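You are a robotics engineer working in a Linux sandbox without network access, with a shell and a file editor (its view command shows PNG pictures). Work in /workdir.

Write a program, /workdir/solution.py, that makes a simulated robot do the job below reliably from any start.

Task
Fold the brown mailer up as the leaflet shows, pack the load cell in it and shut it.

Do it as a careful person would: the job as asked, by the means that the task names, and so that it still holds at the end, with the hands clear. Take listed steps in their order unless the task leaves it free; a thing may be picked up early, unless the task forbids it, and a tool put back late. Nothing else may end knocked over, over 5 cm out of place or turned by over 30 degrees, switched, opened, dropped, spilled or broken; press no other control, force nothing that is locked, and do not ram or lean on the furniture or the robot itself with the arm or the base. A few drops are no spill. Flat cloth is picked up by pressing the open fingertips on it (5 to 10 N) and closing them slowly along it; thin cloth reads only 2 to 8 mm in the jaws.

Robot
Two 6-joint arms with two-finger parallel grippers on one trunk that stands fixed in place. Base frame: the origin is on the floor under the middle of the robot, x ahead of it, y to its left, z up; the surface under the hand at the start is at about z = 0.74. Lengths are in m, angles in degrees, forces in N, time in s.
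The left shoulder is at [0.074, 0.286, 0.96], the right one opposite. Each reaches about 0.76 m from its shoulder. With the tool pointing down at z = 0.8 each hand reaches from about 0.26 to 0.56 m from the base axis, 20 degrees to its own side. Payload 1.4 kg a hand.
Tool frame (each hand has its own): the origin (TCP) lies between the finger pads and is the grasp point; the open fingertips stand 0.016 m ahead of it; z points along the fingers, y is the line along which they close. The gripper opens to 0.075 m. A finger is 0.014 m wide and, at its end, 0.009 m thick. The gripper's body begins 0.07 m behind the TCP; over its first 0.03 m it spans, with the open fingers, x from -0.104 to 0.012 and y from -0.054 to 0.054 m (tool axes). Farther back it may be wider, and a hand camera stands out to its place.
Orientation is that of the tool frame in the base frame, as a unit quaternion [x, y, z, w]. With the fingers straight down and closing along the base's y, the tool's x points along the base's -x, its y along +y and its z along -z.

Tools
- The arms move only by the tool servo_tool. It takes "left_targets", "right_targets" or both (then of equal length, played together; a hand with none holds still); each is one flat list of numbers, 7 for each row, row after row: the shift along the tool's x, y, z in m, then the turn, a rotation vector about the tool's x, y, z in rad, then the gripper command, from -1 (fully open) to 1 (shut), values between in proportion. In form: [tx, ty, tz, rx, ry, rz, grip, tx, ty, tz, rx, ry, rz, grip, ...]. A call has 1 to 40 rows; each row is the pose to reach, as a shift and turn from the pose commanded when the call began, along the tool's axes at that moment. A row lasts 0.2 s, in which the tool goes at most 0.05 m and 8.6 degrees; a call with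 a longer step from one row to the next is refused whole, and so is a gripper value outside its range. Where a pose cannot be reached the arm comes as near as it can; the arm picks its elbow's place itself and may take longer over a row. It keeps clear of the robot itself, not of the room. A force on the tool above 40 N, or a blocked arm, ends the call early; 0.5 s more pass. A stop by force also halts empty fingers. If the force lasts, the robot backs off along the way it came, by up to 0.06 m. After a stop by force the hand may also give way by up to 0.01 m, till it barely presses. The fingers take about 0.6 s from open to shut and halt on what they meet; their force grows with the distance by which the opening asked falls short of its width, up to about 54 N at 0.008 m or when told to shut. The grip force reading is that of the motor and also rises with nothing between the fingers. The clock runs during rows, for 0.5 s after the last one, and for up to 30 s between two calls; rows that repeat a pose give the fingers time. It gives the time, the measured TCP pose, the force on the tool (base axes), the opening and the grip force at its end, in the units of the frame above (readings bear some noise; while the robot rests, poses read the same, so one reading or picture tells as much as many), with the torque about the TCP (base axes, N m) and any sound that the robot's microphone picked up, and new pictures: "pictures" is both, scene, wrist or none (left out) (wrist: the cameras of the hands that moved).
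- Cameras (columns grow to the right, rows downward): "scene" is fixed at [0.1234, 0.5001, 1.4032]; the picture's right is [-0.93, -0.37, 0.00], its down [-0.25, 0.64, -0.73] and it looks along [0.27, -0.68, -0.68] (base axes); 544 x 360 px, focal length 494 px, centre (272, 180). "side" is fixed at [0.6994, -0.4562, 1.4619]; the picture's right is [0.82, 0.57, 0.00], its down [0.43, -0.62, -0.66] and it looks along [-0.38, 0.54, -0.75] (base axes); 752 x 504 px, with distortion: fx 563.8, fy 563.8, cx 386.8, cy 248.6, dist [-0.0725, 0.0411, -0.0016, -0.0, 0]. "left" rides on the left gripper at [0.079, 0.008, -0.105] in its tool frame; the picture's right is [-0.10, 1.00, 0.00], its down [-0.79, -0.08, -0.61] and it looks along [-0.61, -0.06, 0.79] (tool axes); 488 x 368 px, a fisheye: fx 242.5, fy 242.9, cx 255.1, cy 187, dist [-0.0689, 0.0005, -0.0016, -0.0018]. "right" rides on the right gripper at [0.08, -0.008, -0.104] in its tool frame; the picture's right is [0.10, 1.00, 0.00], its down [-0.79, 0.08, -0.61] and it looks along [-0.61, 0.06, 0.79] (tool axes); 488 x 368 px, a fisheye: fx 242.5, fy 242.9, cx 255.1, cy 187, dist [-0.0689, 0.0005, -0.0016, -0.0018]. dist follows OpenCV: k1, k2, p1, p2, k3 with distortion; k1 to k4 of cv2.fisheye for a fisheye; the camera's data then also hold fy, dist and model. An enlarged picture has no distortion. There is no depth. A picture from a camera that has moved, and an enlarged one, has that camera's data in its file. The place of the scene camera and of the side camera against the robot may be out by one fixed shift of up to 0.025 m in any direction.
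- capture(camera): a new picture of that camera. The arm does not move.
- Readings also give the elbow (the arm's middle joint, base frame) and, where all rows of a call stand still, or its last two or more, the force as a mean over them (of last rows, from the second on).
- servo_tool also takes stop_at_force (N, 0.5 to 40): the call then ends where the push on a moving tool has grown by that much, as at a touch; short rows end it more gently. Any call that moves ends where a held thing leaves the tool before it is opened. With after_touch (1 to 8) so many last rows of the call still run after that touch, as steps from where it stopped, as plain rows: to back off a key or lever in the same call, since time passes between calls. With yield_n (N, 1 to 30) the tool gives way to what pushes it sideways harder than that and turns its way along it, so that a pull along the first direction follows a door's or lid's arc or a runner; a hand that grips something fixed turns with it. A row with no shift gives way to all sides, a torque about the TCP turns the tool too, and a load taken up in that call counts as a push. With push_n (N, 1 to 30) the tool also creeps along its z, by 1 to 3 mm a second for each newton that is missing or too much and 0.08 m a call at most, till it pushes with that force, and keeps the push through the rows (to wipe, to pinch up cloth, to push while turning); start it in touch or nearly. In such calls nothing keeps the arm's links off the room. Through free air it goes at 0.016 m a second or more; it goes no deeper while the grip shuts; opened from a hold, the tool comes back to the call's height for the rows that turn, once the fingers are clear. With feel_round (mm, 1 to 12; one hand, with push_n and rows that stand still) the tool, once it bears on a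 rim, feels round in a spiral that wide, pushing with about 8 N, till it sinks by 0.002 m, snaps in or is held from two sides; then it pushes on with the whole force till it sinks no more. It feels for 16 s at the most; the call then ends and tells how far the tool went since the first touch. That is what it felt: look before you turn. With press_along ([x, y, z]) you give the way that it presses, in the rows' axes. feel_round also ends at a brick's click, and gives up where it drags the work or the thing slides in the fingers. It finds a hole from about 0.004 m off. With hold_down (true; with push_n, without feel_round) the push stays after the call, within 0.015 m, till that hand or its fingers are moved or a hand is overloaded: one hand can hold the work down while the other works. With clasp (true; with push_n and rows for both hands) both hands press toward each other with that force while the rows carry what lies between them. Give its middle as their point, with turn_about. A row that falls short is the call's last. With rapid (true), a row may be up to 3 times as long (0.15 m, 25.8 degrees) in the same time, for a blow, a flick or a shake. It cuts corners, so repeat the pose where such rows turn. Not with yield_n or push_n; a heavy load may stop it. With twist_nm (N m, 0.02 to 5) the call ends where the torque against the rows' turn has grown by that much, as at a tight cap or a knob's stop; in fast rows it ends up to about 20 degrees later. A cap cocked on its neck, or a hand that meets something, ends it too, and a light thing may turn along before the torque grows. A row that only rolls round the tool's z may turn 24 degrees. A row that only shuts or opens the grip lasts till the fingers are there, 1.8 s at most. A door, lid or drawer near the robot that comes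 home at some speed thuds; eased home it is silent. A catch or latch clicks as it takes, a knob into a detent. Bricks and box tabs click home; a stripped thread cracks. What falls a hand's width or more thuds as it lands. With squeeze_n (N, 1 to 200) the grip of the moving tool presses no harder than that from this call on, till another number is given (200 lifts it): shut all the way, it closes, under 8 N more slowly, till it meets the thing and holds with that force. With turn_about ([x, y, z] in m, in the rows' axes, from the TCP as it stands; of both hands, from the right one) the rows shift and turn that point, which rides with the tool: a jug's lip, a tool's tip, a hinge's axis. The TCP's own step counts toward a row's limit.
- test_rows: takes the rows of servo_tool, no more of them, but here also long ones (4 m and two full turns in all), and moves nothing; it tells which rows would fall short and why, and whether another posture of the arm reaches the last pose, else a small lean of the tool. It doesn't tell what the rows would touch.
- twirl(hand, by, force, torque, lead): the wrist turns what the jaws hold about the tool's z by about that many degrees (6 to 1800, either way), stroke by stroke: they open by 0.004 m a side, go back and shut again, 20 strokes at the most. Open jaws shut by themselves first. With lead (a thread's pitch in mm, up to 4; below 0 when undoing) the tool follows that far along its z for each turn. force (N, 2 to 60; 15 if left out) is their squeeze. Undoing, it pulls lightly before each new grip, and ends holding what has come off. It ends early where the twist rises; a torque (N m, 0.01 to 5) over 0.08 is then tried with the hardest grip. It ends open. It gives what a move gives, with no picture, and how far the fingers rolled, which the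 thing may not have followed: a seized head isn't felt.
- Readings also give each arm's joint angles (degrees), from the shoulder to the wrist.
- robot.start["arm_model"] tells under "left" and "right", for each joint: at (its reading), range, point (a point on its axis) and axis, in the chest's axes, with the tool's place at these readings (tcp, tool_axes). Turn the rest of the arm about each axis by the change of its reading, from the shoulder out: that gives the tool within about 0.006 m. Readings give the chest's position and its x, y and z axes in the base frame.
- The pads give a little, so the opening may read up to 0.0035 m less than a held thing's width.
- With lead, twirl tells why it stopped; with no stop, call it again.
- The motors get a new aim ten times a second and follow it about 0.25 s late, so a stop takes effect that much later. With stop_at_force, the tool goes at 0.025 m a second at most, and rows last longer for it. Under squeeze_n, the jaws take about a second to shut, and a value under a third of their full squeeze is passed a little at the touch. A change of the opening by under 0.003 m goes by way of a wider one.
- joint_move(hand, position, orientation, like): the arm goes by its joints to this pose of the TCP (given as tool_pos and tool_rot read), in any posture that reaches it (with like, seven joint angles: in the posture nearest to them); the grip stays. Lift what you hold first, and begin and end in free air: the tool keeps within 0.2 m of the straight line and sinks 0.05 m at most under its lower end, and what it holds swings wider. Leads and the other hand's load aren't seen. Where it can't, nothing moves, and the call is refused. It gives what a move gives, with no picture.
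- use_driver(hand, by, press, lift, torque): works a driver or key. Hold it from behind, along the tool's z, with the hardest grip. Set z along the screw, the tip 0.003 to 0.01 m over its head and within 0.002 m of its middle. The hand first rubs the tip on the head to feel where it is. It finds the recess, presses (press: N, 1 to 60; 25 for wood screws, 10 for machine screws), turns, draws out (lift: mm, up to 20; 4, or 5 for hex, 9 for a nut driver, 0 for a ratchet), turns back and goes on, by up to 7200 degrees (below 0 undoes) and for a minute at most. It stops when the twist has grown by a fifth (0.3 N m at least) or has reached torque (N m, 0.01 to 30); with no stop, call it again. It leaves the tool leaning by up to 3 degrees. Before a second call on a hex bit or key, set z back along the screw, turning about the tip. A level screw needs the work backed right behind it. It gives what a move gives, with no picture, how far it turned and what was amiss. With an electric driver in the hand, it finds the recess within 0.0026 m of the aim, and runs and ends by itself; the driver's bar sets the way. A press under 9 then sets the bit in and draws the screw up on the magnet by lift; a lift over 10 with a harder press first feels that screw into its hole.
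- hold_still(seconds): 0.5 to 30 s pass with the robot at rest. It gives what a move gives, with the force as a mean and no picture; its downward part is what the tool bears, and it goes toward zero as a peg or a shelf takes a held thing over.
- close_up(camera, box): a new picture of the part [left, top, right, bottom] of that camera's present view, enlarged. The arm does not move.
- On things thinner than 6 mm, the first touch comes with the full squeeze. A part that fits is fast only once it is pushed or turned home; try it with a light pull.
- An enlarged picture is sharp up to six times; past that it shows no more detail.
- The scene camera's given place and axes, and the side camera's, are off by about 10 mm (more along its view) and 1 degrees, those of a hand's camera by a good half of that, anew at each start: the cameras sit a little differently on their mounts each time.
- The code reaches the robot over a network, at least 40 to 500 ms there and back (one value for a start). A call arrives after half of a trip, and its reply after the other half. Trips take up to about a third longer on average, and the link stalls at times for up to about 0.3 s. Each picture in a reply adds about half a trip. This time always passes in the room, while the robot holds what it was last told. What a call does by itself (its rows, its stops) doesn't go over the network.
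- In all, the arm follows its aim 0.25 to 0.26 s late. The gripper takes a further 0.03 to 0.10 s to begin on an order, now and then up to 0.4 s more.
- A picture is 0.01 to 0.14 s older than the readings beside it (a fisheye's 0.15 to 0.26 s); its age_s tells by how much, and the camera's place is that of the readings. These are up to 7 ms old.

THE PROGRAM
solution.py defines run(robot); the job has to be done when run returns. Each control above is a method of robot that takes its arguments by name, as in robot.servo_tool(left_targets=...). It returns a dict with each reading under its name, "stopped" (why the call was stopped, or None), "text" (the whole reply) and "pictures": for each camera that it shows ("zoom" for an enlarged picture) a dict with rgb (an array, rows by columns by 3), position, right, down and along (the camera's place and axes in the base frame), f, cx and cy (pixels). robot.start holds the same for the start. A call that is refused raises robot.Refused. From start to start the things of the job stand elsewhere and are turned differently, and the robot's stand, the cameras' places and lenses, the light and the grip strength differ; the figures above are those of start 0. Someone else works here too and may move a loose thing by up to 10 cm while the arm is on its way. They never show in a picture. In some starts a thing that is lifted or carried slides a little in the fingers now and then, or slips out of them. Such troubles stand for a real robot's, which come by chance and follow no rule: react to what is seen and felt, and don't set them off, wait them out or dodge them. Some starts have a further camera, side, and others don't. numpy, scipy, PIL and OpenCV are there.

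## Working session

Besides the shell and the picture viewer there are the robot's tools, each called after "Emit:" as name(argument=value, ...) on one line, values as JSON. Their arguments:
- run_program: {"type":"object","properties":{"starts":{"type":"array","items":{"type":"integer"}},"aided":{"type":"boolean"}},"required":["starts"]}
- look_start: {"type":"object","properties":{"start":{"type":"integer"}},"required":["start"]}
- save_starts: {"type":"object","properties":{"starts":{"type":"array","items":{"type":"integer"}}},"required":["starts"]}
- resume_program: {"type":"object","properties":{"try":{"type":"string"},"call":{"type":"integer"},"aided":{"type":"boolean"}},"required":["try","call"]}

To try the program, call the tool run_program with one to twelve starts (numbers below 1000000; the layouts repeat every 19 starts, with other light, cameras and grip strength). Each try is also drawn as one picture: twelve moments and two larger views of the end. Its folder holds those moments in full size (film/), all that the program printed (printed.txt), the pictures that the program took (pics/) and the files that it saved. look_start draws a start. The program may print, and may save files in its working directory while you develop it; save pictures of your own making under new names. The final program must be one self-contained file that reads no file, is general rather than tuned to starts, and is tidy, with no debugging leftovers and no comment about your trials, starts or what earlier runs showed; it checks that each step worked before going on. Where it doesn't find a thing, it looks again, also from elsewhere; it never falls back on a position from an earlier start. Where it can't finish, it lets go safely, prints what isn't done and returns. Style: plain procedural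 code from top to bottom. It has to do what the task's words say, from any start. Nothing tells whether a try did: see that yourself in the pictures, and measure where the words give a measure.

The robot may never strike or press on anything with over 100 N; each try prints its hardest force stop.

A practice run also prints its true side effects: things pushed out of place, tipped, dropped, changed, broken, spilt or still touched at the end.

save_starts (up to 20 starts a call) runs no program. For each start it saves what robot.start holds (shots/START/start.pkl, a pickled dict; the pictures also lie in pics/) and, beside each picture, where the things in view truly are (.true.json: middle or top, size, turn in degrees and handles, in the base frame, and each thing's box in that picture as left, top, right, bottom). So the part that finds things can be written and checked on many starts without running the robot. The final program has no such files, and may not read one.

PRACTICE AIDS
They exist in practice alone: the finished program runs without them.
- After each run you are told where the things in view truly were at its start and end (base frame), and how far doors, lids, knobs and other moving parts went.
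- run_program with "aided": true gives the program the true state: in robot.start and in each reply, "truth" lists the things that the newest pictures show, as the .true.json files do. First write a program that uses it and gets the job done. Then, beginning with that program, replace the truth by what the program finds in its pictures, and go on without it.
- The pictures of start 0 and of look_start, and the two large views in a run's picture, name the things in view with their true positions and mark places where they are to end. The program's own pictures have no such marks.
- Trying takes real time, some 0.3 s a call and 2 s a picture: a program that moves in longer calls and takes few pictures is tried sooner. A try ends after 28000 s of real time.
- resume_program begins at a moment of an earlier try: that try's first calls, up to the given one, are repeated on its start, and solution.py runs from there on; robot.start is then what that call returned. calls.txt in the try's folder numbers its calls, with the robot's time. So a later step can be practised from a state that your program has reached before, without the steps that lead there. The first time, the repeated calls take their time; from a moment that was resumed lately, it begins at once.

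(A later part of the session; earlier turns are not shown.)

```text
truly, at the start (base frame, m): brown mailer middle [0.433, 0.135, 0.741], turned -142.0 degrees; load cell middle [0.408, -0.113, 0.758], turned 3.0 degrees; brown mailer inside top [0.435, 0.132, 0.743], turned -142.0 degrees; brown mailer front wall middle [0.39, 0.188, 0.741], turned to 0.0 degrees (shut 90.0, open 0.0); brown mailer right front ear middle [0.322, 0.132, 0.741], turned to -0.0 degrees (shut 90.0, open 0.0); brown mailer right inner wall middle [0.313, 0.04, 0.741], turned to -0.0 degrees (shut 90.0, open 0.0); brown mailer left front ear middle [0.461, 0.243, 0.741], turned to -0.0 degrees (shut 90.0, open 0.0); brown mailer right back ear middle [0.405, 0.028, 0.741], turned to 0.0 degrees (shut 90.0, open 0.0); brown mailer right lid wing middle [0.455, -0.02, 0.741], turned to 0.0 degrees (shut 90.0, open 0.0); brown mailer right outer wall middle [0.356, 0.074, 0.741], turned to -0.0 degrees (shut 90.0, open 0.0); brown mailer right wall top middle [0.334, 0.057, 0.741], turned to -0.0 degrees (shut 90.0, open 0.0); cracked rubber middle [0.465, -0.237, 0.748], turned -90.0 degrees; brown mailer left outer wall middle [0.51, 0.196, 0.741], turned to -0.0 degrees (shut 90.0, open 0.0); brown mailer back wall middle [0.476, 0.081, 0.741], turned to -0.0 degrees (shut 90.0, open 0.0); brown mailer left wall top middle [0.531, 0.213, 0.741], turned to -0.0 degrees (shut 90.0, open 0.0); red cable nut middle [0.435, -0.377, 0.897], turned -90.0 degrees
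truly, at the end (base frame, m): brown mailer middle [0.414, 0.037, 0.741], turned -111.0 degrees; load cell middle [0.446, 0.065, 0.761], turned -55.0 degrees; brown mailer inside top [0.418, 0.036, 0.743], turned -111.0 degrees; brown mailer lid middle [0.451, 0.023, 0.83], turned to 30.2 degrees (shut 90.0, open 0.0); brown mailer tuck flap middle [0.433, 0.03, 0.89], turned to -1.0 degrees (shut 90.0, open 0.0); brown mailer right wall top middle [0.388, -0.028, 0.791], turned to 79.9 degrees (shut 90.0, open 0.0); brown mailer right lid wing middle [0.415, -0.026, 0.824], turned to 102.2 degrees (shut 90.0, open 0.0); brown mailer right back ear middle [0.417, -0.039, 0.768], turned to 89.2 degrees (shut 90.0, open 0.0); brown mailer left lid wing middle [0.459, 0.087, 0.824], turned to 88.0 degrees (shut 90.0, open 0.0); brown mailer right outer wall middle [0.387, -0.031, 0.766], turned to 89.4 degrees (shut 90.0, open 0.0); brown mailer right inner wall middle [0.39, -0.025, 0.768], turned to 99.1 degrees (shut 90.0, open 0.0); brown mailer right front ear middle [0.363, -0.018, 0.765], turned to 89.3 degrees (shut 90.0, open 0.0); brown mailer left wall top middle [0.439, 0.103, 0.791], turned to 78.8 degrees (shut 90.0, open 0.0); brown mailer back wall middle [0.459, 0.019, 0.766], turned to 78.4 degrees (shut 90.0, open 0.0); brown mailer left back ear middle [0.468, 0.091, 0.768], turned to 89.3 degrees (shut 90.0, open 0.0); brown mailer left inner wall middle [0.438, 0.099, 0.768], turned to 100.2 degrees (shut 90.0, open 0.0)
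truly, parts that move: brown mailer front wall turns from 90 (shut) to 0 (open) degrees: 0 at the start, 0 to 98.2 on the way, 86.8 at the end; brown mailer right front ear turns from 90 (shut) to 0 (open) degrees: -0 at the start, -0.3 to 138 on the way, 89.3 at the end; brown mailer right inner wall turns from 90 (shut) to 0 (open) degrees: -0 at the start, -0.1 to 102.8 on the way, 99.1 at the end; brown mailer left front ear turns from 90 (shut) to 0 (open) degrees: -0 at the start, -0 to 140.4 on the way, 89.3 at the end; brown mailer right back ear turns from 90 (shut) to 0 (open) degrees: 0 at the start, -2.2 to 157.4 on the way, 89.2 at the end; brown mailer right lid wing turns from 90 (shut) to 0 (open) degrees: 0 at the start, -0.1 to 172 on the way, 102.2 at the end; brown mailer right outer wall turns from 90 (shut) to 0 (open) degrees: -0 at the start, -0 to 90.5 on the way, 89.4 at the end; brown mailer right wall top turns from 90 (shut) to 0 (open) degrees: -0 at the start, -0 to 98.8 on the way, 79.9 at the end

start 24: the program ran to its end; ended at 1041 s after 466 calls; force stops 0; side effects: none; picture: runs/088_start24/film.png
truly, at the start (base frame, m): brown mailer middle [0.508, 0.215, 0.741], turned -124.0 degrees; load cell middle [0.585, -0.058, 0.758], turned -114.0 degrees; brown mailer inside top [0.511, 0.213, 0.743], turned -124.0 degrees; brown mailer right front ear middle [0.403, 0.178, 0.741], turned to -0.0 degrees (shut 90.0, open 0.0); red cable nut middle [0.535, -0.277, 0.897], turned -90.0 degrees; cable bushing middle [0.535, -0.277, 0.881], turned -90.0 degrees; blue head plate middle [0.535, -0.277, 0.869], turned -90.0 degrees; rubber middle [0.535, -0.277, 0.855], turned -90.0 degrees; brown mailer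 front wall middle [0.451, 0.252, 0.741], turned to 0.0 degrees (shut 90.0, open 0.0); neck disc middle [0.535, -0.277, 0.842], turned -90.0 degrees; rubber middle [0.535, -0.277, 0.83], turned -90.0 degrees; brown mailer right outer wall middle [0.454, 0.133, 0.741], turned to -0.0 degrees (shut 90.0, open 0.0); neck disc middle [0.535, -0.277, 0.817], turned -90.0 degrees; brown mailer right wall top middle [0.438, 0.11, 0.741], turned to -0.0 degrees (shut 90.0, open 0.0); brown mailer right inner wall middle [0.423, 0.087, 0.741], turned to -0.0 degrees (shut 90.0, open 0.0); rubber middle [0.535, -0.277, 0.805], turned -90.0 degrees
truly, at the end (base frame, m): brown mailer middle [0.466, 0.21, 0.741], turned -99.0 degrees; load cell middle [0.469, 0.213, 0.761], turned -105.0 degrees; brown mailer inside top [0.47, 0.21, 0.743], turned -99.0 degrees; red cable nut middle [0.535, -0.277, 0.897], turned -90.0 degrees; cable bushing middle [0.535, -0.277, 0.881], turned -90.0 degrees; blue head plate middle [0.535, -0.277, 0.869], turned -90.0 degrees; brown mailer left wall top middle [0.477, 0.28, 0.791], turned to 79.1 degrees (shut 90.0, open 0.0); rubber middle [0.535, -0.277, 0.855], turned -90.0 degrees; brown mailer left front ear middle [0.451, 0.284, 0.765], turned to 89.3 degrees (shut 90.0, open 0.0); neck disc middle [0.535, -0.277, 0.842], turned -90.0 degrees; brown mailer front wall middle [0.422, 0.217, 0.766], turned to 88.9 degrees (shut 90.0, open 0.0); rubber middle [0.535, -0.277, 0.83], turned -90.0 degrees; brown mailer tuck flap middle [0.425, 0.217, 0.765], turned to 87.8 degrees (shut 90.0, open 0.0); brown mailer left lid wing middle [0.476, 0.268, 0.771], turned to 100.1 degrees (shut 90.0, open 0.0); brown mailer left inner wall middle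 [0.476, 0.276, 0.768], turned to 100.0 degrees (shut 90.0, open 0.0); brown mailer left outer wall middle [0.477, 0.283, 0.766], turned to 89.5 degrees (shut 90.0, open 0.0)
truly, parts that move: brown mailer right front ear turns from 90 (shut) to 0 (open) degrees: -0 at the start, -0 to 137.2 on the way, 89.3 at the end; brown mailer front wall turns from 90 (shut) to 0 (open) degrees: 0 at the start, 0 to 103.4 on the way, 88.9 at the end; brown mailer right outer wall turns from 90 (shut) to 0 (open) degrees: -0 at the start, -0 to 90.5 on the way, 89.5 at the end; brown mailer right wall top turns from 90 (shut) to 0 (open) degrees: -0 at the start, -0 to 98 on the way, 79.1 at the end; brown mailer right inner wall turns from 90 (shut) to 0 (open) degrees: -0 at the start, -0 to 106.3 on the way, 99.9 at the end; brown mailer left front ear turns from 90 (shut) to 0 (open) degrees: -0 at the start, -0 to 137 on the way, 89.3 at the end; brown mailer left outer wall turns from 90 (shut) to 0 (open) degrees: -0 at the start, -0 to 90.6 on the way, 89.5 at the end; brown mailer left wall top turns from 90 (shut) to 0 (open) degrees: -0 at the start, -0.1 to 96.6 on the way, 79.1 at the end

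start 28: the program ran to its end; ended at 1026 s after 420 calls; force stops 0; side effects: none; picture: runs/088_start28/film.png
truly, at the start (base frame, m): brown mailer middle [0.247, 0.026, 0.741], turned -53.0 degrees; load cell middle [0.415, -0.17, 0.758], turned 161.0 degrees; brown mailer inside top [0.25, 0.028, 0.743], turned -53.0 degrees; brown mailer back wall middle [0.302, 0.067, 0.741], turned to -0.0 degrees (shut 90.0, open 0.0); brown mailer lid middle [0.356, 0.107, 0.741], turned to -0.0 degrees (shut 90.0, open 0.0); brown mailer right back ear middle [0.353, -0.005, 0.741], turned to 0.0 degrees (shut 90.0, open 0.0); brown mailer right lid wing middle [0.403, 0.044, 0.741], turned to 0.0 degrees (shut 90.0, open 0.0); brown mailer left back ear middle [0.248, 0.137, 0.741], turned to 0.0 degrees (shut 90.0, open 0.0); brown mailer left lid wing middle [0.309, 0.171, 0.741], turned to 0.0 degrees (shut 90.0, open 0.0); brown mailer tuck flap middle [0.406, 0.145, 0.741], turned to -0.0 degrees (shut 90.0, open 0.0); brown mailer right outer wall middle [0.306, -0.053, 0.741], turned to -0.0 degrees (shut 90.0, open 0.0); brown mailer left outer wall middle [0.188, 0.105, 0.741], turned to -0.0 degrees (shut 90.0, open 0.0); brown mailer right wall top middle [0.322, -0.075, 0.741], turned to -0.0 degrees (shut 90.0, open 0.0); brown mailer front wall middle [0.192, -0.015, 0.741], turned to 0.0 degrees (shut 90.0, open 0.0); brown mailer left wall top middle [0.172, 0.127, 0.741], turned to -0.0 degrees (shut 90.0, open 0.0); brown mailer right inner wall middle [0.338, -0.097, 0.741], turned to -0.0 degrees (shut 90.0, open 0.0)
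truly, at the end (base frame, m): brown mailer middle [0.431, 0.055, 0.741], turned -95.0 degrees; load cell middle [0.494, -0.226, 0.758], turned 142.0 degrees; brown mailer inside top [0.435, 0.055, 0.743], turned -95.0 degrees; red cable nut middle [0.385, -0.477, 0.897], turned -90.0 degrees; cable bushing middle [0.385, -0.477, 0.881], turned -90.0 degrees; blue head plate middle [0.385, -0.477, 0.869], turned -90.0 degrees; rubber middle [0.385, -0.477, 0.855], turned -90.0 degrees; neck disc middle [0.385, -0.477, 0.842], turned -90.0 degrees; rubber middle [0.385, -0.477, 0.83], turned -90.0 degrees; neck disc middle [0.385, -0.477, 0.817], turned -90.0 degrees; rubber middle [0.385, -0.477, 0.805], turned -90.0 degrees; neck disc middle [0.385, -0.477, 0.792], turned -90.0 degrees; rubber middle [0.385, -0.477, 0.78], turned -90.0 degrees; cracked rubber middle [0.415, -0.337, 0.748], turned -90.0 degrees; brown mailer left lid wing middle [0.481, 0.13, 0.833], turned to 0.0 degrees (shut 90.0, open 0.0); brown mailer left wall top middle [0.438, 0.125, 0.791], turned to 80.1 degrees (shut 90.0, open 0.0)
truly, parts that move: brown mailer back wall turns from 90 (shut) to 0 (open) degrees: -0 at the start, -0 to 137.1 on the way, 90.5 at the end; brown mailer lid turns from 90 (shut) to 0 (open) degrees: -0 at the start, -5.8 to 9.2 on the way, 0.3 at the end; brown mailer right back ear turns from 90 (shut) to 0 (open) degrees: 0 at the start, -3.4 to 163.9 on the way, 96.5 at the end; brown mailer right lid wing turns from 90 (shut) to 0 (open) degrees: 0 at the start, -1.3 to 2.4 on the way, 0.6 at the end; brown mailer left back ear turns from 90 (shut) to 0 (open) degrees: 0 at the start, -3.4 to 155.5 on the way, 89.3 at the end; brown mailer left lid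 wing turns from 90 (shut) to 0 (open) degrees: 0 at the start, 0 to 0 on the way, 0 at the end; brown mailer tuck flap turns from 90 (shut) to 0 (open) degrees: -0 at the start, -0.8 to 2.2 on the way, -0.6 at the end; brown mailer right outer wall turns from 90 (shut) to 0 (open) degrees: -0 at the start, -0 to 90.6 on the way, 51.7 at the end

start 29: the program ran to its end; ended at 911 s after 482 calls; force stops 1, the hardest at 40 N; side effects: none; picture: runs/088_start29/film.png
truly, at the start (base frame, m): brown mailer middle [0.4, 0.043, 0.741], turned -73.0 degrees; load cell middle [0.547, -0.141, 0.758], turned 27.0 degrees; brown mailer inside top [0.404, 0.044, 0.743], turned -73.0 degrees; brown mailer left wall top middle [0.363, 0.163, 0.741], turned to -0.0 degrees (shut 90.0, open 0.0); brown mailer left outer wall middle [0.371, 0.137, 0.741], turned to -0.0 degrees (shut 90.0, open 0.0); brown mailer left inner wall middle [0.355, 0.189, 0.741], turned to -0.0 degrees (shut 90.0, open 0.0); brown mailer left front ear middle [0.31, 0.108, 0.741], turned to -0.0 degrees (shut 90.0, open 0.0); brown mailer left back ear middle [0.438, 0.148, 0.741], turned to 0.0 degrees (shut 90.0, open 0.0); red cable nut middle [0.435, -0.377, 0.897], turned -90.0 degrees; cable bushing middle [0.435, -0.377, 0.881], turned -90.0 degrees; blue head plate middle [0.435, -0.377, 0.869], turned -90.0 degrees; brown mailer front wall middle [0.335, 0.023, 0.741], turned to 0.0 degrees (shut 90.0, open 0.0); brown mailer back wall middle [0.466, 0.064, 0.741], turned to -0.0 degrees (shut 90.0, open 0.0); rubber middle [0.435, -0.377, 0.855], turned -90.0 degrees; brown mailer left lid wing middle [0.506, 0.159, 0.741], turned to 0.0 degrees (shut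 90.0, open 0.0); neck disc middle [0.435, -0.377, 0.842], turned -90.0 degrees
truly, at the end (base frame, m): brown mailer middle [0.428, 0.11, 0.741], turned -99.0 degrees; load cell middle [0.427, 0.114, 0.761], turned 90.0 degrees; brown mailer inside top [0.432, 0.109, 0.743], turned -99.0 degrees; red cable nut middle [0.435, -0.377, 0.897], turned -90.0 degrees; cable bushing middle [0.435, -0.377, 0.881], turned -90.0 degrees; blue head plate middle [0.435, -0.377, 0.869], turned -90.0 degrees; rubber middle [0.435, -0.377, 0.855], turned -90.0 degrees; neck disc middle [0.435, -0.377, 0.842], turned -90.0 degrees; rubber middle [0.435, -0.377, 0.83], turned -90.0 degrees; neck disc middle [0.435, -0.377, 0.817], turned -90.0 degrees; rubber middle [0.435, -0.377, 0.805], turned -90.0 degrees; neck disc middle [0.435, -0.377, 0.792], turned -90.0 degrees; rubber middle [0.435, -0.377, 0.78], turned -90.0 degrees; brown mailer left wall top middle [0.439, 0.179, 0.791], turned to 79.3 degrees (shut 90.0, open 0.0); cracked rubber middle [0.465, -0.237, 0.748], turned -90.0 degrees; brown mailer left front ear middle [0.414, 0.183, 0.765], turned to 89.3 degrees (shut 90.0, open 0.0)
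truly, parts that move: brown mailer left wall top turns from 90 (shut) to 0 (open) degrees: -0 at the start, -0.1 to 94 on the way, 79.3 at the end; brown mailer left outer wall turns from 90 (shut) to 0 (open) degrees: -0 at the start, -0 to 90.5 on the way, 89.5 at the end; brown mailer left inner wall turns from 90 (shut) to 0 (open) degrees: -0 at the start, -0.1 to 108.1 on the way, 99.7 at the end; brown mailer left front ear turns from 90 (shut) to 0 (open) degrees: -0 at the start, -0 to 136.8 on the way, 89.3 at the end; brown mailer left back ear turns from 90 (shut) to 0 (open) degrees: 0 at the start, -1.9 to 152.1 on the way, 89.3 at the end; brown mailer front wall turns from 90 (shut) to 0 (open) degrees: 0 at the start, 0 to 100.1 on the way, 88.9 at the end; brown mailer back wall turns from 90 (shut) to 0 (open) degrees: -0 at the start, -0 to 135.9 on the way, 91.5 at the end; brown mailer left lid wing turns from 90 (shut) to 0 (open) degrees: 0 at the start, 0 to 172 on the way, 97.7 at the end

start 14: the program ran to its end; ended at 993 s after 316 calls; force stops 0; side effects: cell box is still touched; picture: runs/088_start14/film.png
truly, at the start (base frame, m): brown mailer middle [0.245, 0.207, 0.741], turned -67.0 degrees; load cell middle [0.437, -0.001, 0.758], turned -148.0 degrees; brown mailer inside top [0.249, 0.209, 0.743], turned -67.0 degrees; red cable nut middle [0.385, -0.277, 0.897], turned -90.0 degrees; cable bushing middle [0.385, -0.277, 0.881], turned -90.0 degrees; blue head plate middle [0.385, -0.277, 0.869], turned -90.0 degrees; rubber middle [0.385, -0.277, 0.855], turned -90.0 degrees; neck disc middle [0.385, -0.277, 0.842], turned -90.0 degrees; rubber middle [0.385, -0.277, 0.83], turned -90.0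 degrees; neck disc middle [0.385, -0.277, 0.817], turned -90.0 degrees; rubber middle [0.385, -0.277, 0.805], turned -90.0 degrees; neck disc middle [0.385, -0.277, 0.792], turned -90.0 degrees; rubber middle [0.385, -0.277, 0.78], turned -90.0 degrees; brown mailer left lid wing middle [0.338, 0.334, 0.741], turned to 0.0 degrees (shut 90.0, open 0.0); scrap tray middle [0.425, -0.422, 0.752], turned -90.0 degrees; brown mailer left back ear middle [0.271, 0.315, 0.741], turned to 0.0 degrees (shut 90.0, open 0.0)
truly, at the end (base frame, m): brown mailer middle [0.299, 0.193, 0.741], turned -76.0 degrees; load cell middle [0.48, -0.039, 0.758], turned 180.0 degrees; brown mailer inside top [0.303, 0.194, 0.743], turned -76.0 degrees; brown mailer right outer wall middle [0.323, 0.098, 0.742], turned to 0.1 degrees (shut 90.0, open 0.0); brown mailer right front ear middle [0.256, 0.091, 0.742], turned to 1.0 degrees (shut 90.0, open 0.0); brown mailer front wall middle [0.233, 0.177, 0.742], turned to 0.9 degrees (shut 90.0, open 0.0); brown mailer right wall top middle [0.33, 0.071, 0.742], turned to -0.1 degrees (shut 90.0, open 0.0); brown mailer right back ear middle [0.386, 0.124, 0.742], turned to 0.7 degrees (shut 90.0, open 0.0); brown mailer back wall middle [0.366, 0.21, 0.742], turned to 0.1 degrees (shut 90.0, open 0.0); brown mailer right inner wall middle [0.337, 0.045, 0.742], turned to 0.1 degrees (shut 90.0, open 0.0); brown mailer left front ear middle [0.213, 0.263, 0.742], turned to 0.0 degrees (shut 90.0, open 0.0); brown mailer left outer wall middle [0.276, 0.288, 0.742], turned to 0.1 degrees (shut 90.0, open 0.0); brown mailer right lid wing middle [0.45, 0.149, 0.742], turned to 0.2 degrees (shut 90.0, open 0.0); brown mailer left back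 ear middle [0.343, 0.295, 0.742], turned to 0.0 degrees (shut 90.0, open 0.0); brown mailer lid middle [0.431, 0.226, 0.742], turned to 0.0 degrees (shut 90.0, open 0.0); red cable nut middle [0.385, -0.277, 0.897], turned -90.0 degrees
truly, parts that move: brown mailer left lid wing turns from 90 (shut) to 0 (open) degrees: 0 at the start, 0 to 0 on the way, 0 at the end; brown mailer left back ear turns from 90 (shut) to 0 (open) degrees: 0 at the start, 0 to 0 on the way, 0 at the end; brown mailer left wall top turns from 90 (shut) to 0 (open) degrees: -0 at the start, -0 to -0 on the way, 0 at the end; brown mailer back wall turns from 90 (shut) to 0 (open) degrees: -0 at the start, -0 to 0.2 on the way, 0.1 at the end; brown mailer left outer wall turns from 90 (shut) to 0 (open) degrees: -0 at the start, -0 to 0.1 on the way, 0.1 at the end; brown mailer lid turns from 90 (shut) to 0 (open) degrees: -0 at the start, -0.1 to 0.2 on the way, 0 at the end; brown mailer left inner wall turns from 90 (shut) to 0 (open) degrees: -0 at the start, -0 to -0 on the way, 0 at the end; brown mailer right back ear turns from 90 (shut) to 0 (open) degrees: 0 at the start, 0 to 0.8 on the way, 0.7 at the end

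start 17: the program ran to its end; ended at 1045 s after 438 calls; force stops 0; side effects: none; picture: runs/088_start17/film.png
truly, at the start (base frame, m): brown mailer middle [0.491, 0.187, 0.741], turned 132.0 degrees; load cell middle [0.59, -0.086, 0.758], turned -166.0 degrees; brown mailer inside top [0.488, 0.184, 0.743], turned 132.0 degrees; red cable nut middle [0.485, -0.277, 0.897], turned -90.0 degrees; cable bushing middle [0.485, -0.277, 0.881], turned -90.0 degrees; blue head plate middle [0.485, -0.277, 0.869], turned -90.0 degrees; rubber middle [0.485, -0.277, 0.855], turned -90.0 degrees; neck disc middle [0.485, -0.277, 0.842], turned -90.0 degrees; rubber middle [0.485, -0.277, 0.83], turned -90.0 degrees; neck disc middle [0.485, -0.277, 0.817], turned -90.0 degrees; brown mailer right back ear middle [0.383, 0.209, 0.741], turned to 0.0 degrees (shut 90.0, open 0.0); brown mailer right inner wall middle [0.39, 0.301, 0.741], turned to -0.0 degrees (shut 90.0, open 0.0); rubber middle [0.485, -0.277, 0.805], turned -90.0 degrees; brown mailer right lid wing middle [0.337, 0.156, 0.741], turned to 0.0 degrees (shut 90.0, open 0.0); brown mailer right wall top middle [0.408, 0.281, 0.741], turned to -0.0 degrees (shut 90.0, open 0.0); neck disc middle [0.485, -0.277, 0.792], turned -90.0 degrees
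truly, at the end (base frame, m): brown mailer middle [0.452, 0.251, 0.741], turned -98.0 degrees; load cell middle [0.59, -0.086, 0.758], turned -166.0 degrees; brown mailer inside top [0.456, 0.25, 0.743], turned -98.0 degrees; red cable nut middle [0.485, -0.277, 0.897], turned -90.0 degrees; cable bushing middle [0.485, -0.277, 0.881], turned -90.0 degrees; blue head plate middle [0.485, -0.277, 0.869], turned -90.0 degrees; brown mailer tuck flap middle [0.494, 0.245, 0.896], turned to 0.4 degrees (shut 90.0, open 0.0); rubber middle [0.485, -0.277, 0.855], turned -90.0 degrees; neck disc middle [0.485, -0.277, 0.842], turned -90.0 degrees; brown mailer left wall top middle [0.461, 0.32, 0.791], turned to 75.7 degrees (shut 90.0, open 0.0); brown mailer left lid wing middle [0.505, 0.323, 0.833], turned to 0.1 degrees (shut 90.0, open 0.0); rubber middle [0.485, -0.277, 0.83], turned -90.0 degrees; brown mailer left front ear middle [0.433, 0.324, 0.767], turned to 89.3 degrees (shut 90.0, open 0.0); brown mailer front wall middle [0.405, 0.257, 0.765], turned to 81.9 degrees (shut 90.0, open 0.0); neck disc middle [0.485, -0.277, 0.817], turned -90.0 degrees; brown mailer lid middle [0.494, 0.245, 0.833], turned to -0.8 degrees (shut 90.0, open 0.0)
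truly, parts that move: brown mailer right back ear turns from 90 (shut) to 0 (open) degrees: 0 at the start, -1.4 to 160.3 on the way, 87.4 at the end; brown mailer right inner wall turns from 90 (shut) to 0 (open) degrees: -0 at the start, -0 to 125.1 on the way, 72.1 at the end; brown mailer right lid wing turns from 90 (shut) to 0 (open) degrees: 0 at the start, -1.3 to 19.5 on the way, 5.4 at the end; brown mailer right wall top turns from 90 (shut) to 0 (open) degrees: -0 at the start, -4.5 to 97.5 on the way, 13.9 at the end; brown mailer right outer wall turns from 90 (shut) to 0 (open) degrees: -0 at the start, -0 to 90.5 on the way, 52.1 at the end; brown mailer back wall turns from 90 (shut) to 0 (open) degrees: -0 at the start, -0 to 135.4 on the way, 91 at the end; brown mailer front wall turns from 90 (shut) to 0 (open) degrees: 0 at the start, 0 to 115.8 on the way, 81.9 at the end; brown mailer lid turns from 90 (shut) to 0 (open) degrees: -0 at the start, -1.2 to 9.6 on the way, -0.8 at the end

start 21: the program ran to its end; ended at 960 s after 453 calls; force stops 1, the hardest at 40 N; side effects: none; picture: runs/088_start21/film.png
truly, at the start (base frame, m): brown mailer middle [0.384, -0.075, 0.741], turned -61.0 degrees; load cell middle [0.345, -0.251, 0.758], turned -69.0 degrees; brown mailer inside top [0.388, -0.073, 0.743], turned -61.0 degrees; red cable nut middle [0.435, -0.477, 0.897], turned -90.0 degrees; cable bushing middle [0.435, -0.477, 0.881], turned -90.0 degrees; blue head plate middle [0.435, -0.477, 0.869], turned -90.0 degrees; brown mailer left inner wall middle [0.309, 0.058, 0.741], turned to -0.0 degrees (shut 90.0, open 0.0); brown mailer left wall top middle [0.322, 0.035, 0.741], turned to -0.0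 degrees (shut 90.0, open 0.0); brown mailer left front ear middle [0.282, -0.031, 0.741], turned to -0.0 degrees (shut 90.0, open 0.0); brown mailer left outer wall middle [0.336, 0.011, 0.741], turned to -0.0 degrees (shut 90.0, open 0.0); rubber middle [0.435, -0.477, 0.855], turned -90.0 degrees; neck disc middle [0.435, -0.477, 0.842], turned -90.0 degrees; rubber middle [0.435, -0.477, 0.83], turned -90.0 degrees; brown mailer left back ear middle [0.399, 0.035, 0.741], turned to 0.0 degrees (shut 90.0, open 0.0); neck disc middle [0.435, -0.477, 0.817], turned -90.0 degrees; brown mailer front wall middle [0.325, -0.108, 0.741], turned to 0.0 degrees (shut 90.0, open 0.0)
truly, at the end (base frame, m): brown mailer middle [0.436, 0.046, 0.741], turned -97.0 degrees; load cell middle [0.432, 0.05, 0.761], turned -3.0 degrees; brown mailer inside top [0.44, 0.045, 0.743], turned -97.0 degrees; red cable nut middle [0.435, -0.477, 0.897], turned -90.0 degrees; cable bushing middle [0.435, -0.477, 0.881], turned -90.0 degrees; blue head plate middle [0.435, -0.477, 0.869], turned -90.0 degrees; rubber middle [0.435, -0.477, 0.855], turned -90.0 degrees; neck disc middle [0.435, -0.477, 0.842], turned -90.0 degrees; rubber middle [0.435, -0.477, 0.83], turned -90.0 degrees; neck disc middle [0.435, -0.477, 0.817], turned -90.0 degrees; rubber middle [0.435, -0.477, 0.805], turned -90.0 degrees; neck disc middle [0.435, -0.477, 0.792], turned -90.0 degrees; rubber middle [0.435, -0.477, 0.78], turned -90.0 degrees; cracked rubber middle [0.465, -0.337, 0.748], turned -90.0 degrees; brown mailer left wall top middle [0.444, 0.115, 0.791], turned to 79.6 degrees (shut 90.0, open 0.0); brown mailer left front ear middle [0.416, 0.119, 0.766], turned to 89.3 degrees (shut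 90.0, open 0.0)
truly, parts that move: brown mailer left inner wall turns from 90 (shut) to 0 (open) degrees: -0 at the start, -0 to 110.1 on the way, 99.4 at the end; brown mailer left wall top turns from 90 (shut) to 0 (open) degrees: -0 at the start, -0 to 96 on the way, 79.6 at the end; brown mailer left front ear turns from 90 (shut) to 0 (open) degrees: -0 at the start, -0 to 138.3 on the way, 89.3 at the end; brown mailer left outer wall turns from 90 (shut) to 0 (open) degrees: -0 at the start, -0 to 90.5 on the way, 89.5 at the end; brown mailer left back ear turns from 90 (shut) to 0 (open) degrees: 0 at the start, -0.8 to 151 on the way, 89.3 at the end; brown mailer front wall turns from 90 (shut) to 0 (open) degrees: 0 at the start, 0 to 89.2 on the way, 84.1 at the end; brown mailer right front ear turns from 90 (shut) to 0 (open) degrees: -0 at the start, -0 to 138.3 on the way, 89.3 at the end; brown mailer right inner wall turns from 90 (shut) to 0 (open) degrees: -0 at the start, -0 to 110.4 on the way, 99.1 at the end

start 23: the program ran to its end; ended at 880 s after 462 calls; force stops 0; side effects: none; picture: runs/088_start23/film.png
truly, at the start (base frame, m): brown mailer middle [0.444, 0.128, 0.741], turned 168.0 degrees; load cell middle [0.586, 0.002, 0.758], turned -176.0 degrees; brown mailer inside top [0.443, 0.124, 0.743], turned 168.0 degrees; red cable nut middle [0.485, -0.377, 0.897], turned -90.0 degrees; cable bushing middle [0.485, -0.377, 0.881], turned -90.0 degrees; blue head plate middle [0.485, -0.377, 0.869], turned -90.0 degrees; rubber middle [0.485, -0.377, 0.855], turned -90.0 degrees; neck disc middle [0.485, -0.377, 0.842], turned -90.0 degrees; rubber middle [0.485, -0.377, 0.83], turned -90.0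 degrees; neck disc middle [0.485, -0.377, 0.817], turned -90.0 degrees; rubber middle [0.485, -0.377, 0.805], turned -90.0 degrees; neck disc middle [0.485, -0.377, 0.792], turned -90.0 degrees; rubber middle [0.485, -0.377, 0.78], turned -90.0 degrees; brown mailer right front ear middle [0.371, 0.212, 0.741], turned to -0.0 degrees (shut 90.0, open 0.0); brown mailer right inner wall middle [0.294, 0.16, 0.741], turned to -0.0 degrees (shut 90.0, open 0.0); brown mailer right wall top middle [0.321, 0.154, 0.741], turned to -0.0 degrees (shut 90.0, open 0.0)
truly, at the end (base frame, m): brown mailer middle [0.438, 0.121, 0.741], turned -99.0 degrees; load cell middle [0.438, 0.124, 0.761], turned 175.0 degrees; brown mailer inside top [0.442, 0.12, 0.743], turned -99.0 degrees; red cable nut middle [0.485, -0.377, 0.897], turned -90.0 degrees; cable bushing middle [0.485, -0.377, 0.881], turned -90.0 degrees; blue head plate middle [0.485, -0.377, 0.869], turned -90.0 degrees; rubber middle [0.485, -0.377, 0.855], turned -90.0 degrees; neck disc middle [0.485, -0.377, 0.842], turned -90.0 degrees; rubber middle [0.485, -0.377, 0.83], turned -90.0 degrees; neck disc middle [0.485, -0.377, 0.817], turned -90.0 degrees; rubber middle [0.485, -0.377, 0.805], turned -90.0 degrees; brown mailer left wall top middle [0.449, 0.19, 0.791], turned to 79.2 degrees (shut 90.0, open 0.0); neck disc middle [0.485, -0.377, 0.792], turned -90.0 degrees; brown mailer left front ear middle [0.423, 0.194, 0.765], turned to 89.3 degrees (shut 90.0, open 0.0); rubber middle [0.485, -0.377, 0.78], turned -90.0 degrees; brown mailer left outer wall middle [0.45, 0.193, 0.766], turned to 89.5 degrees (shut 90.0, open 0.0)
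truly, parts that move: brown mailer right front ear turns from 90 (shut) to 0 (open) degrees: -0 at the start, -0 to 137.4 on the way, 89.3 at the end; brown mailer right inner wall turns from 90 (shut) to 0 (open) degrees: -0 at the start, -0 to 111.3 on the way, 98.7 at the end; brown mailer right wall top turns from 90 (shut) to 0 (open) degrees: -0 at the start, -0 to 98.1 on the way, 80.3 at the end; brown mailer right outer wall turns from 90 (shut) to 0 (open) degrees: -0 at the start, -0 to 90.5 on the way, 89.5 at the end; brown mailer front wall turns from 90 (shut) to 0 (open) degrees: 0 at the start, 0 to 109.8 on the way, 88.5 at the end; brown mailer left front ear turns from 90 (shut) to 0 (open) degrees: -0 at the start, -0 to 136.6 on the way, 89.3 at the end; brown mailer right back ear turns from 90 (shut) to 0 (open) degrees: 0 at the start, -2.3 to 154.5 on the way, 89.3 at the end; brown mailer back wall turns from 90 (shut) to 0 (open) degrees: -0 at the start, -0 to 136.2 on the way, 91.5 at the end

start 27: the program ran to its end; ended at 976 s after 470 calls; force stops 0; side effects: none; picture: runs/088_start27/film.png
truly, at the start (base frame, m): brown mailer middle [0.351, 0.118, 0.741], turned -61.0 degrees; load cell middle [0.596, 0.008, 0.758], turned 163.0 degrees; brown mailer inside top [0.355, 0.12, 0.743], turned -61.0 degrees; red cable nut middle [0.485, -0.377, 0.897], turned -90.0 degrees; cable bushing middle [0.485, -0.377, 0.881], turned -90.0 degrees; blue head plate middle [0.485, -0.377, 0.869], turned -90.0 degrees; rubber middle [0.485, -0.377, 0.855], turned -90.0 degrees; neck disc middle [0.485, -0.377, 0.842], turned -90.0 degrees; rubber middle [0.485, -0.377, 0.83], turned -90.0 degrees; neck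 disc middle [0.485, -0.377, 0.817], turned -90.0 degrees; rubber middle [0.485, -0.377, 0.805], turned -90.0 degrees; neck disc middle [0.485, -0.377, 0.792], turned -90.0 degrees; rubber middle [0.485, -0.377, 0.78], turned -90.0 degrees; brown mailer left outer wall middle [0.304, 0.204, 0.741], turned to -0.0 degrees (shut 90.0, open 0.0); scrap tray middle [0.525, -0.522, 0.752], turned -90.0 degrees; brown mailer left wall top middle [0.291, 0.229, 0.741], turned to -0.0 degrees (shut 90.0, open 0.0)
truly, at the end (base frame, m): brown mailer middle [0.448, 0.111, 0.741], turned -105.0 degrees; load cell middle [0.449, 0.113, 0.761], turned 146.0 degrees; brown mailer inside top [0.452, 0.11, 0.743], turned -105.0 degrees; red cable nut middle [0.485, -0.377, 0.897], turned -90.0 degrees; cable bushing middle [0.485, -0.377, 0.881], turned -90.0 degrees; blue head plate middle [0.485, -0.377, 0.869], turned -90.0 degrees; rubber middle [0.485, -0.377, 0.855], turned -90.0 degrees; neck disc middle [0.485, -0.377, 0.842], turned -90.0 degrees; rubber middle [0.485, -0.377, 0.83], turned -90.0 degrees; neck disc middle [0.485, -0.377, 0.817], turned -90.0 degrees; rubber middle [0.485, -0.377, 0.805], turned -90.0 degrees; neck disc middle [0.485, -0.377, 0.792], turned -90.0 degrees; rubber middle [0.485, -0.377, 0.78], turned -90.0 degrees; brown mailer left front ear middle [0.437, 0.186, 0.768], turned to 89.3 degrees (shut 90.0, open 0.0); brown mailer left wall top middle [0.466, 0.179, 0.791], turned to 79.2 degrees (shut 90.0, open 0.0); brown mailer left outer wall middle [0.467, 0.182, 0.766], turned to 89.5 degrees (shut 90.0, open 0.0)
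truly, parts that move: brown mailer left outer wall turns from 90 (shut) to 0 (open) degrees: -0 at the start, -0 to 90.6 on the way, 89.5 at the end; brown mailer left wall top turns from 90 (shut) to 0 (open) degrees: -0 at the start, -0 to 97.4 on the way, 79.2 at the end; brown mailer left inner wall turns from 90 (shut) to 0 (open) degrees: -0 at the start, -0 to 108.1 on the way, 99.8 at the end; brown mailer left back ear turns from 90 (shut) to 0 (open) degrees: 0 at the start, -1.6 to 160.2 on the way, 89.3 at the end; brown mailer left front ear turns from 90 (shut) to 0 (open) degrees: -0 at the start, -0 to 136.7 on the way, 89.3 at the end; brown mailer back wall turns from 90 (shut) to 0 (open) degrees: -0 at the start, -0 to 135.6 on the way, 91.6 at the end; brown mailer lid turns from 90 (shut) to 0 (open) degrees: -0 at the start, -1.8 to 91.6 on the way, 91.6 at the end; brown mailer left lid wing turns from 90 (shut) to 0 (open) degrees: 0 at the start, -0.2 to 172 on the way, 98.5 at the end
```

```bash
cd /workdir; for s in 20 26 31 22 24 28 29 14 17 21 23 27; do echo "--- $s"; grep -E '^(>>|FAILED|CRASH|DONE|Runtime|   \(forced)' runs/088_start$s/out.txt | cut -c1-130; done
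```

```text
--- 20
>> 290 Trying to roll the right side wall over: the right inner wall did not come down.
>> 345 Trying to roll the right side wall over: the right inner wall did not come down.
>> 434 Trying to roll the right side wall over: the mailer cannot be made out.
>> 458 Trying to roll the right side wall over: the mailer cannot be made out.
>> 474 Trying to roll the right side wall over: the left hand missed the front wall.
FAILED 10
--- 26
   (forced miss)
>> 463 Trying to shut the lid: the lid does not stay shut.
>> 521 Trying to shut the lid: stopped in row 3 (right hand): the arm was blocked; the commanded pose is now the measured one.
DONE t 1216.5
--- 31
   (forced miss)
>> 434 Trying to shut the lid: the lid does not stay shut.
>> 512 Trying to square the front wall: the box is not square and shut.
>> 531 Trying to square the front wall: the box is not square and shut.
DONE t 1076.0
--- 22
>> 346 Trying to pack the load cell: the load cell slipped out.
>> 482 Trying to shut the lid: the lid does not stay shut.
>> 564 Trying to shut the lid: the lid does not stay shut.
CRASH     TRUTH.clear(); r = S['robot'].capture(camera=CAM); t = TRUTH.get('brown mailer', {})
RuntimeError: budget
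--- 24
>> 442 Trying to square the front wall: the box is not square and shut.
DONE t 1041.1
--- 28
>> 290 Trying to roll the right side wall over: the right inner wall did not come down.
>> 322 Trying to roll the right side wall over: the right inner wall did not come down.
>> 354 Trying to roll the right side wall over: the right inner wall did not come down.
>> 384 Trying to roll the right side wall over: the right inner wall did not come down.
>> 412 Trying to roll the right side wall over: the right inner wall did not come down.
FAILED 10
--- 29
>> 105 Trying to raise the front wall: stopped in row 4 (left hand): the force on the tool passed its limit at 40 N (the readings 
DONE t 910.5
--- 14
>> 218 Trying to raise the front wall: the front wall does not come up.
CRASH     reply = note(S['robot'].servo_tool(pictures='none', **targets, **options))
RuntimeError: budget
--- 17
>> 324 Trying to roll the right side wall over: the right inner wall did not come down.
>> 350 Trying to roll the right side wall over: the right inner wall did not come down.
>> 376 Trying to roll the right side wall over: the right inner wall did not come down.
>> 402 Trying to roll the right side wall over: the right inner wall did not come down.
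>> 430 Trying to roll the right side wall over: the right inner wall did not come down.
FAILED 10
--- 21
>> 74 Trying to raise the front wall: stopped in row 11 (right hand): the force on the tool passed its limit at 40 N (the readings
DONE t 960.1
--- 23
DONE t 880.3
--- 27
>> 446 Trying to square the front wall: the box is not square and shut.
DONE t 975.5
```

```bash
cd /workdir; for s in 20 28 17; do echo "--- $s"; awk '/^== 8/{f=1} f' runs/088_start$s/out.txt | cut -c1-220 | sed 's/the commanded pose is now the measured one//' | head -22; done
```

```text
--- 20
== 8 raise the right side wall call 196 t 421.8 
  198 look r [433  77 -88] [1.8 4.6 0.7] front=86/90 back=69/68 q 1.00
  208 look r [436  77 -88] [2.2 5.5 1.6] front=88/89 back=68/68 outerR=45/-99 q 0.97
== 9 roll the left side wall over call 208 t 446.1 
  210 look r [437  75 -89] [3.3 3.9 1.3] front=85/89 back=69/68 q 0.97
  220 look l [438  74 -89] [3.1 1.9 1. ] front=87/89 back=69/68 q 0.91
  ! 230 ['seat_with_lid_drawn'] stopped stopped in row 1 (left hand): the held thing left the tool; 
  ! 232 ['set_aim'] stopped stopped (left hand): the held thing left the tool; 
  ! 232 ['set_aim'] stopped (left hand) the held thing left the tool; 
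  238 look r [444  77 -88] [3.4 5.2 0.9] front=56/56 back=70/68 outerL=90/89 topL=85/71 innerL=100/104 q 0.95
  262 look l [436  74 -89] [3.3 2.3 0.8] front=55/-99 back=80/-99 outerL=93/90 topL=83/70 innerL=98/108 q 0.90
== 10 roll the right side wall over call 262 t 541.6 
  265 look l [436  74 -89] [3.1 2.4 0.8] front=55/56 back=79/77 q 0.91
  272 look r [437  73 -90] [2.6 4.9 0.9] front=86/88 back=78/76 topL=83/51 innerL=98/75 q 0.96
  284 look l [443  93 -94] [-1.7  3.2  1.4] front=55/51 back=75/76 outerR=86/74 topL=83/51 topR=85/4 innerL=98/64 innerR=100/3 q 0.82
>> 290 Trying to roll the right side wall over: the right inner wall did not come down.
  305 look l [439 143 -99] [3.9 3.  0.7] front=46/49 back=80/78 outerR=47/51 topR=6/1 innerL=98/64 innerR=2/1 q 0.71 0.73 0.70
  317 look r [454  71 -90] [5.  2.5 0.5] front=84/78 back=76/77 outerL=84/51 topL=83/53 innerL=98/64 q 0.71 0.66 0.76
  ! 321 ['tuck_side'] stopped stopped in row 18 (right hand): the held thing left the tool; 
  ! 326 ['tuck_side'] stopped stopped in row 4 (right hand): the held thing left the tool; 
  339 look l [462  97 -95] [-3.3  4.3  1.2] front=58/51 back=74/76 outerR=89/70 topR=86/10 innerL=98/63 innerR=99/3 q 0.72 0.61 0.51 0.31
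>> 345 Trying to roll the right side wall over: the right inner wall did not come down.
--- 28
== 8 raise the right side wall call 213 t 531.3 
  ! 214 ['snapshot'] head pan, tilt [10.8, 71.3]
  215 look r [430  42 -90] [16.3 -0.9 -1. ] front=90/90 back=68/66 frontearR=89/74 q 0.90
  ! 216 ['lift_side'] head pan, tilt [10.8, 71.3]
  ! 217 ['lift_side'] head pan, tilt [10.8, 71.3]
  ! 218 ['lift_side'] head pan, tilt [10.8, 71.3]
  ! 219 ['lift_side'] head pan, tilt [10.8, 71.3]
  ! 220 ['lift_side'] head pan, tilt [10.8, 71.3]
  ! 221 ['lift_side'] head pan, tilt [10.8, 71.3]
  ! 222 ['raise_right_side'] head pan, tilt [10.8, 71.3]
  ! 223 ['raise_right_side'] head pan, tilt [10.8, 71.3]
  ! 224 ['snapshot'] head pan, tilt [10.8, 71.3]
  225 look r [432  41 -91] [15.9  0.8 -0.6] front=89/89 back=67/66 outerR=43/-99 q 0.83
== 9 roll the left side wall over call 225 t 557.1 
  ! 226 ['snapshot'] head pan, tilt [10.8, 71.3]
  227 look r [432  41 -91] [16.   0.7 -0.7] front=89/89 back=66/66 q 0.81
  ! 228 ['grip_wall'] head pan, tilt [10.8, 71.3]
  ! 229 ['grip_wall'] head pan, tilt [10.8, 71.3]
  ! 230 ['grip_wall'] head pan, tilt [10.8, 71.3]
  ! 231 ['pinch_shut'] head pan, tilt [10.8, 71.3]
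  ! 232 ['let_go'] head pan, tilt [10.8, 71.3]
  ! 233 ['let_go'] head pan, tilt [10.8, 71.3]
--- 17
== 8 raise the right side wall call 190 t 457.2 
  192 look r [412 234 -89] [-4.7  5.1  0.4] front=89/89 back=63/62 q 0.98
  202 look r [418 240 -88] [-4.4  5.5  0.1] front=88/88 back=63/63 outerR=47/-99 q 0.93
== 9 roll the left side wall over call 202 t 485.4 
  204 look r [418 240 -88] [-3.7  5.4 -0.1] front=88/88 back=62/63 q 0.93
  214 look l [416 238 -88] [-6.8  2.3 -0.1] front=91/89 back=63/63 q 0.94
  ! 223 ['tuck_side'] stopped stopped in row 5 (left hand): the held thing left the tool; 
  232 look r [425 239 -90] [-0.6  4.2  0.3] front=73/73 back=65/65 outerL=88/89 topL=84/71 innerL=100/103 q 0.93
  ! 242 ['seat_tab'] heard click
  251 look l [418 236 -88] [-7.6  2.2  0.7] front=65/62 back=85/-99 outerL=90/-99 topL=82/80 innerL=97/99 q 0.88
== 10 roll the right side wall over call 251 t 585.3 
  254 look l [420 236 -88] [-6.4  2.2  0.8] front=63/62 back=86/86 q 0.90
  262 look r [437 237 -88] [-4.4  5.3  0.7] front=87/86 back=84/86 q 0.97
  ! 268 ['tuck_side'] stopped stopped in row 4 (right hand): the held thing left the tool; 
  283 look l [431 238 -89] [-7.6  4.   0.5] front=85/86 back=85/85 outerR=92/90 topR=81/70 innerR=97/108 q 0.76 0.93
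  307 look r [423 247 -87] [-6.5  6.8  1.5] front=84/-99 back=86/-99 outerR=51/52 topR=49/54 innerR=64/64 q 0.88
  310 look l [424 243 -87] [-6.1  3.4  0.9] front=82/82 back=88/89 q 0.91
  317 look r [427 244 -88] [-4.7  4.5  0.5] front=88/88 back=88/89 q 0.98
>> 324 Trying to roll the right side wall over: the right inner wall did not come down.
  335 look l [439 253 -93] [-5.5  2.2  0.3] front=83/83 back=91/92 outerR=51/-99 topR=49/-99 innerR=65/72 q 0.92
  343 look r [427 239 -90] [-5.7  5.1  0.1] front=86/86 back=90/91 topR=49/14 q 0.94
>> 350 Trying to roll the right side wall over: the right inner wall did not come down.
```

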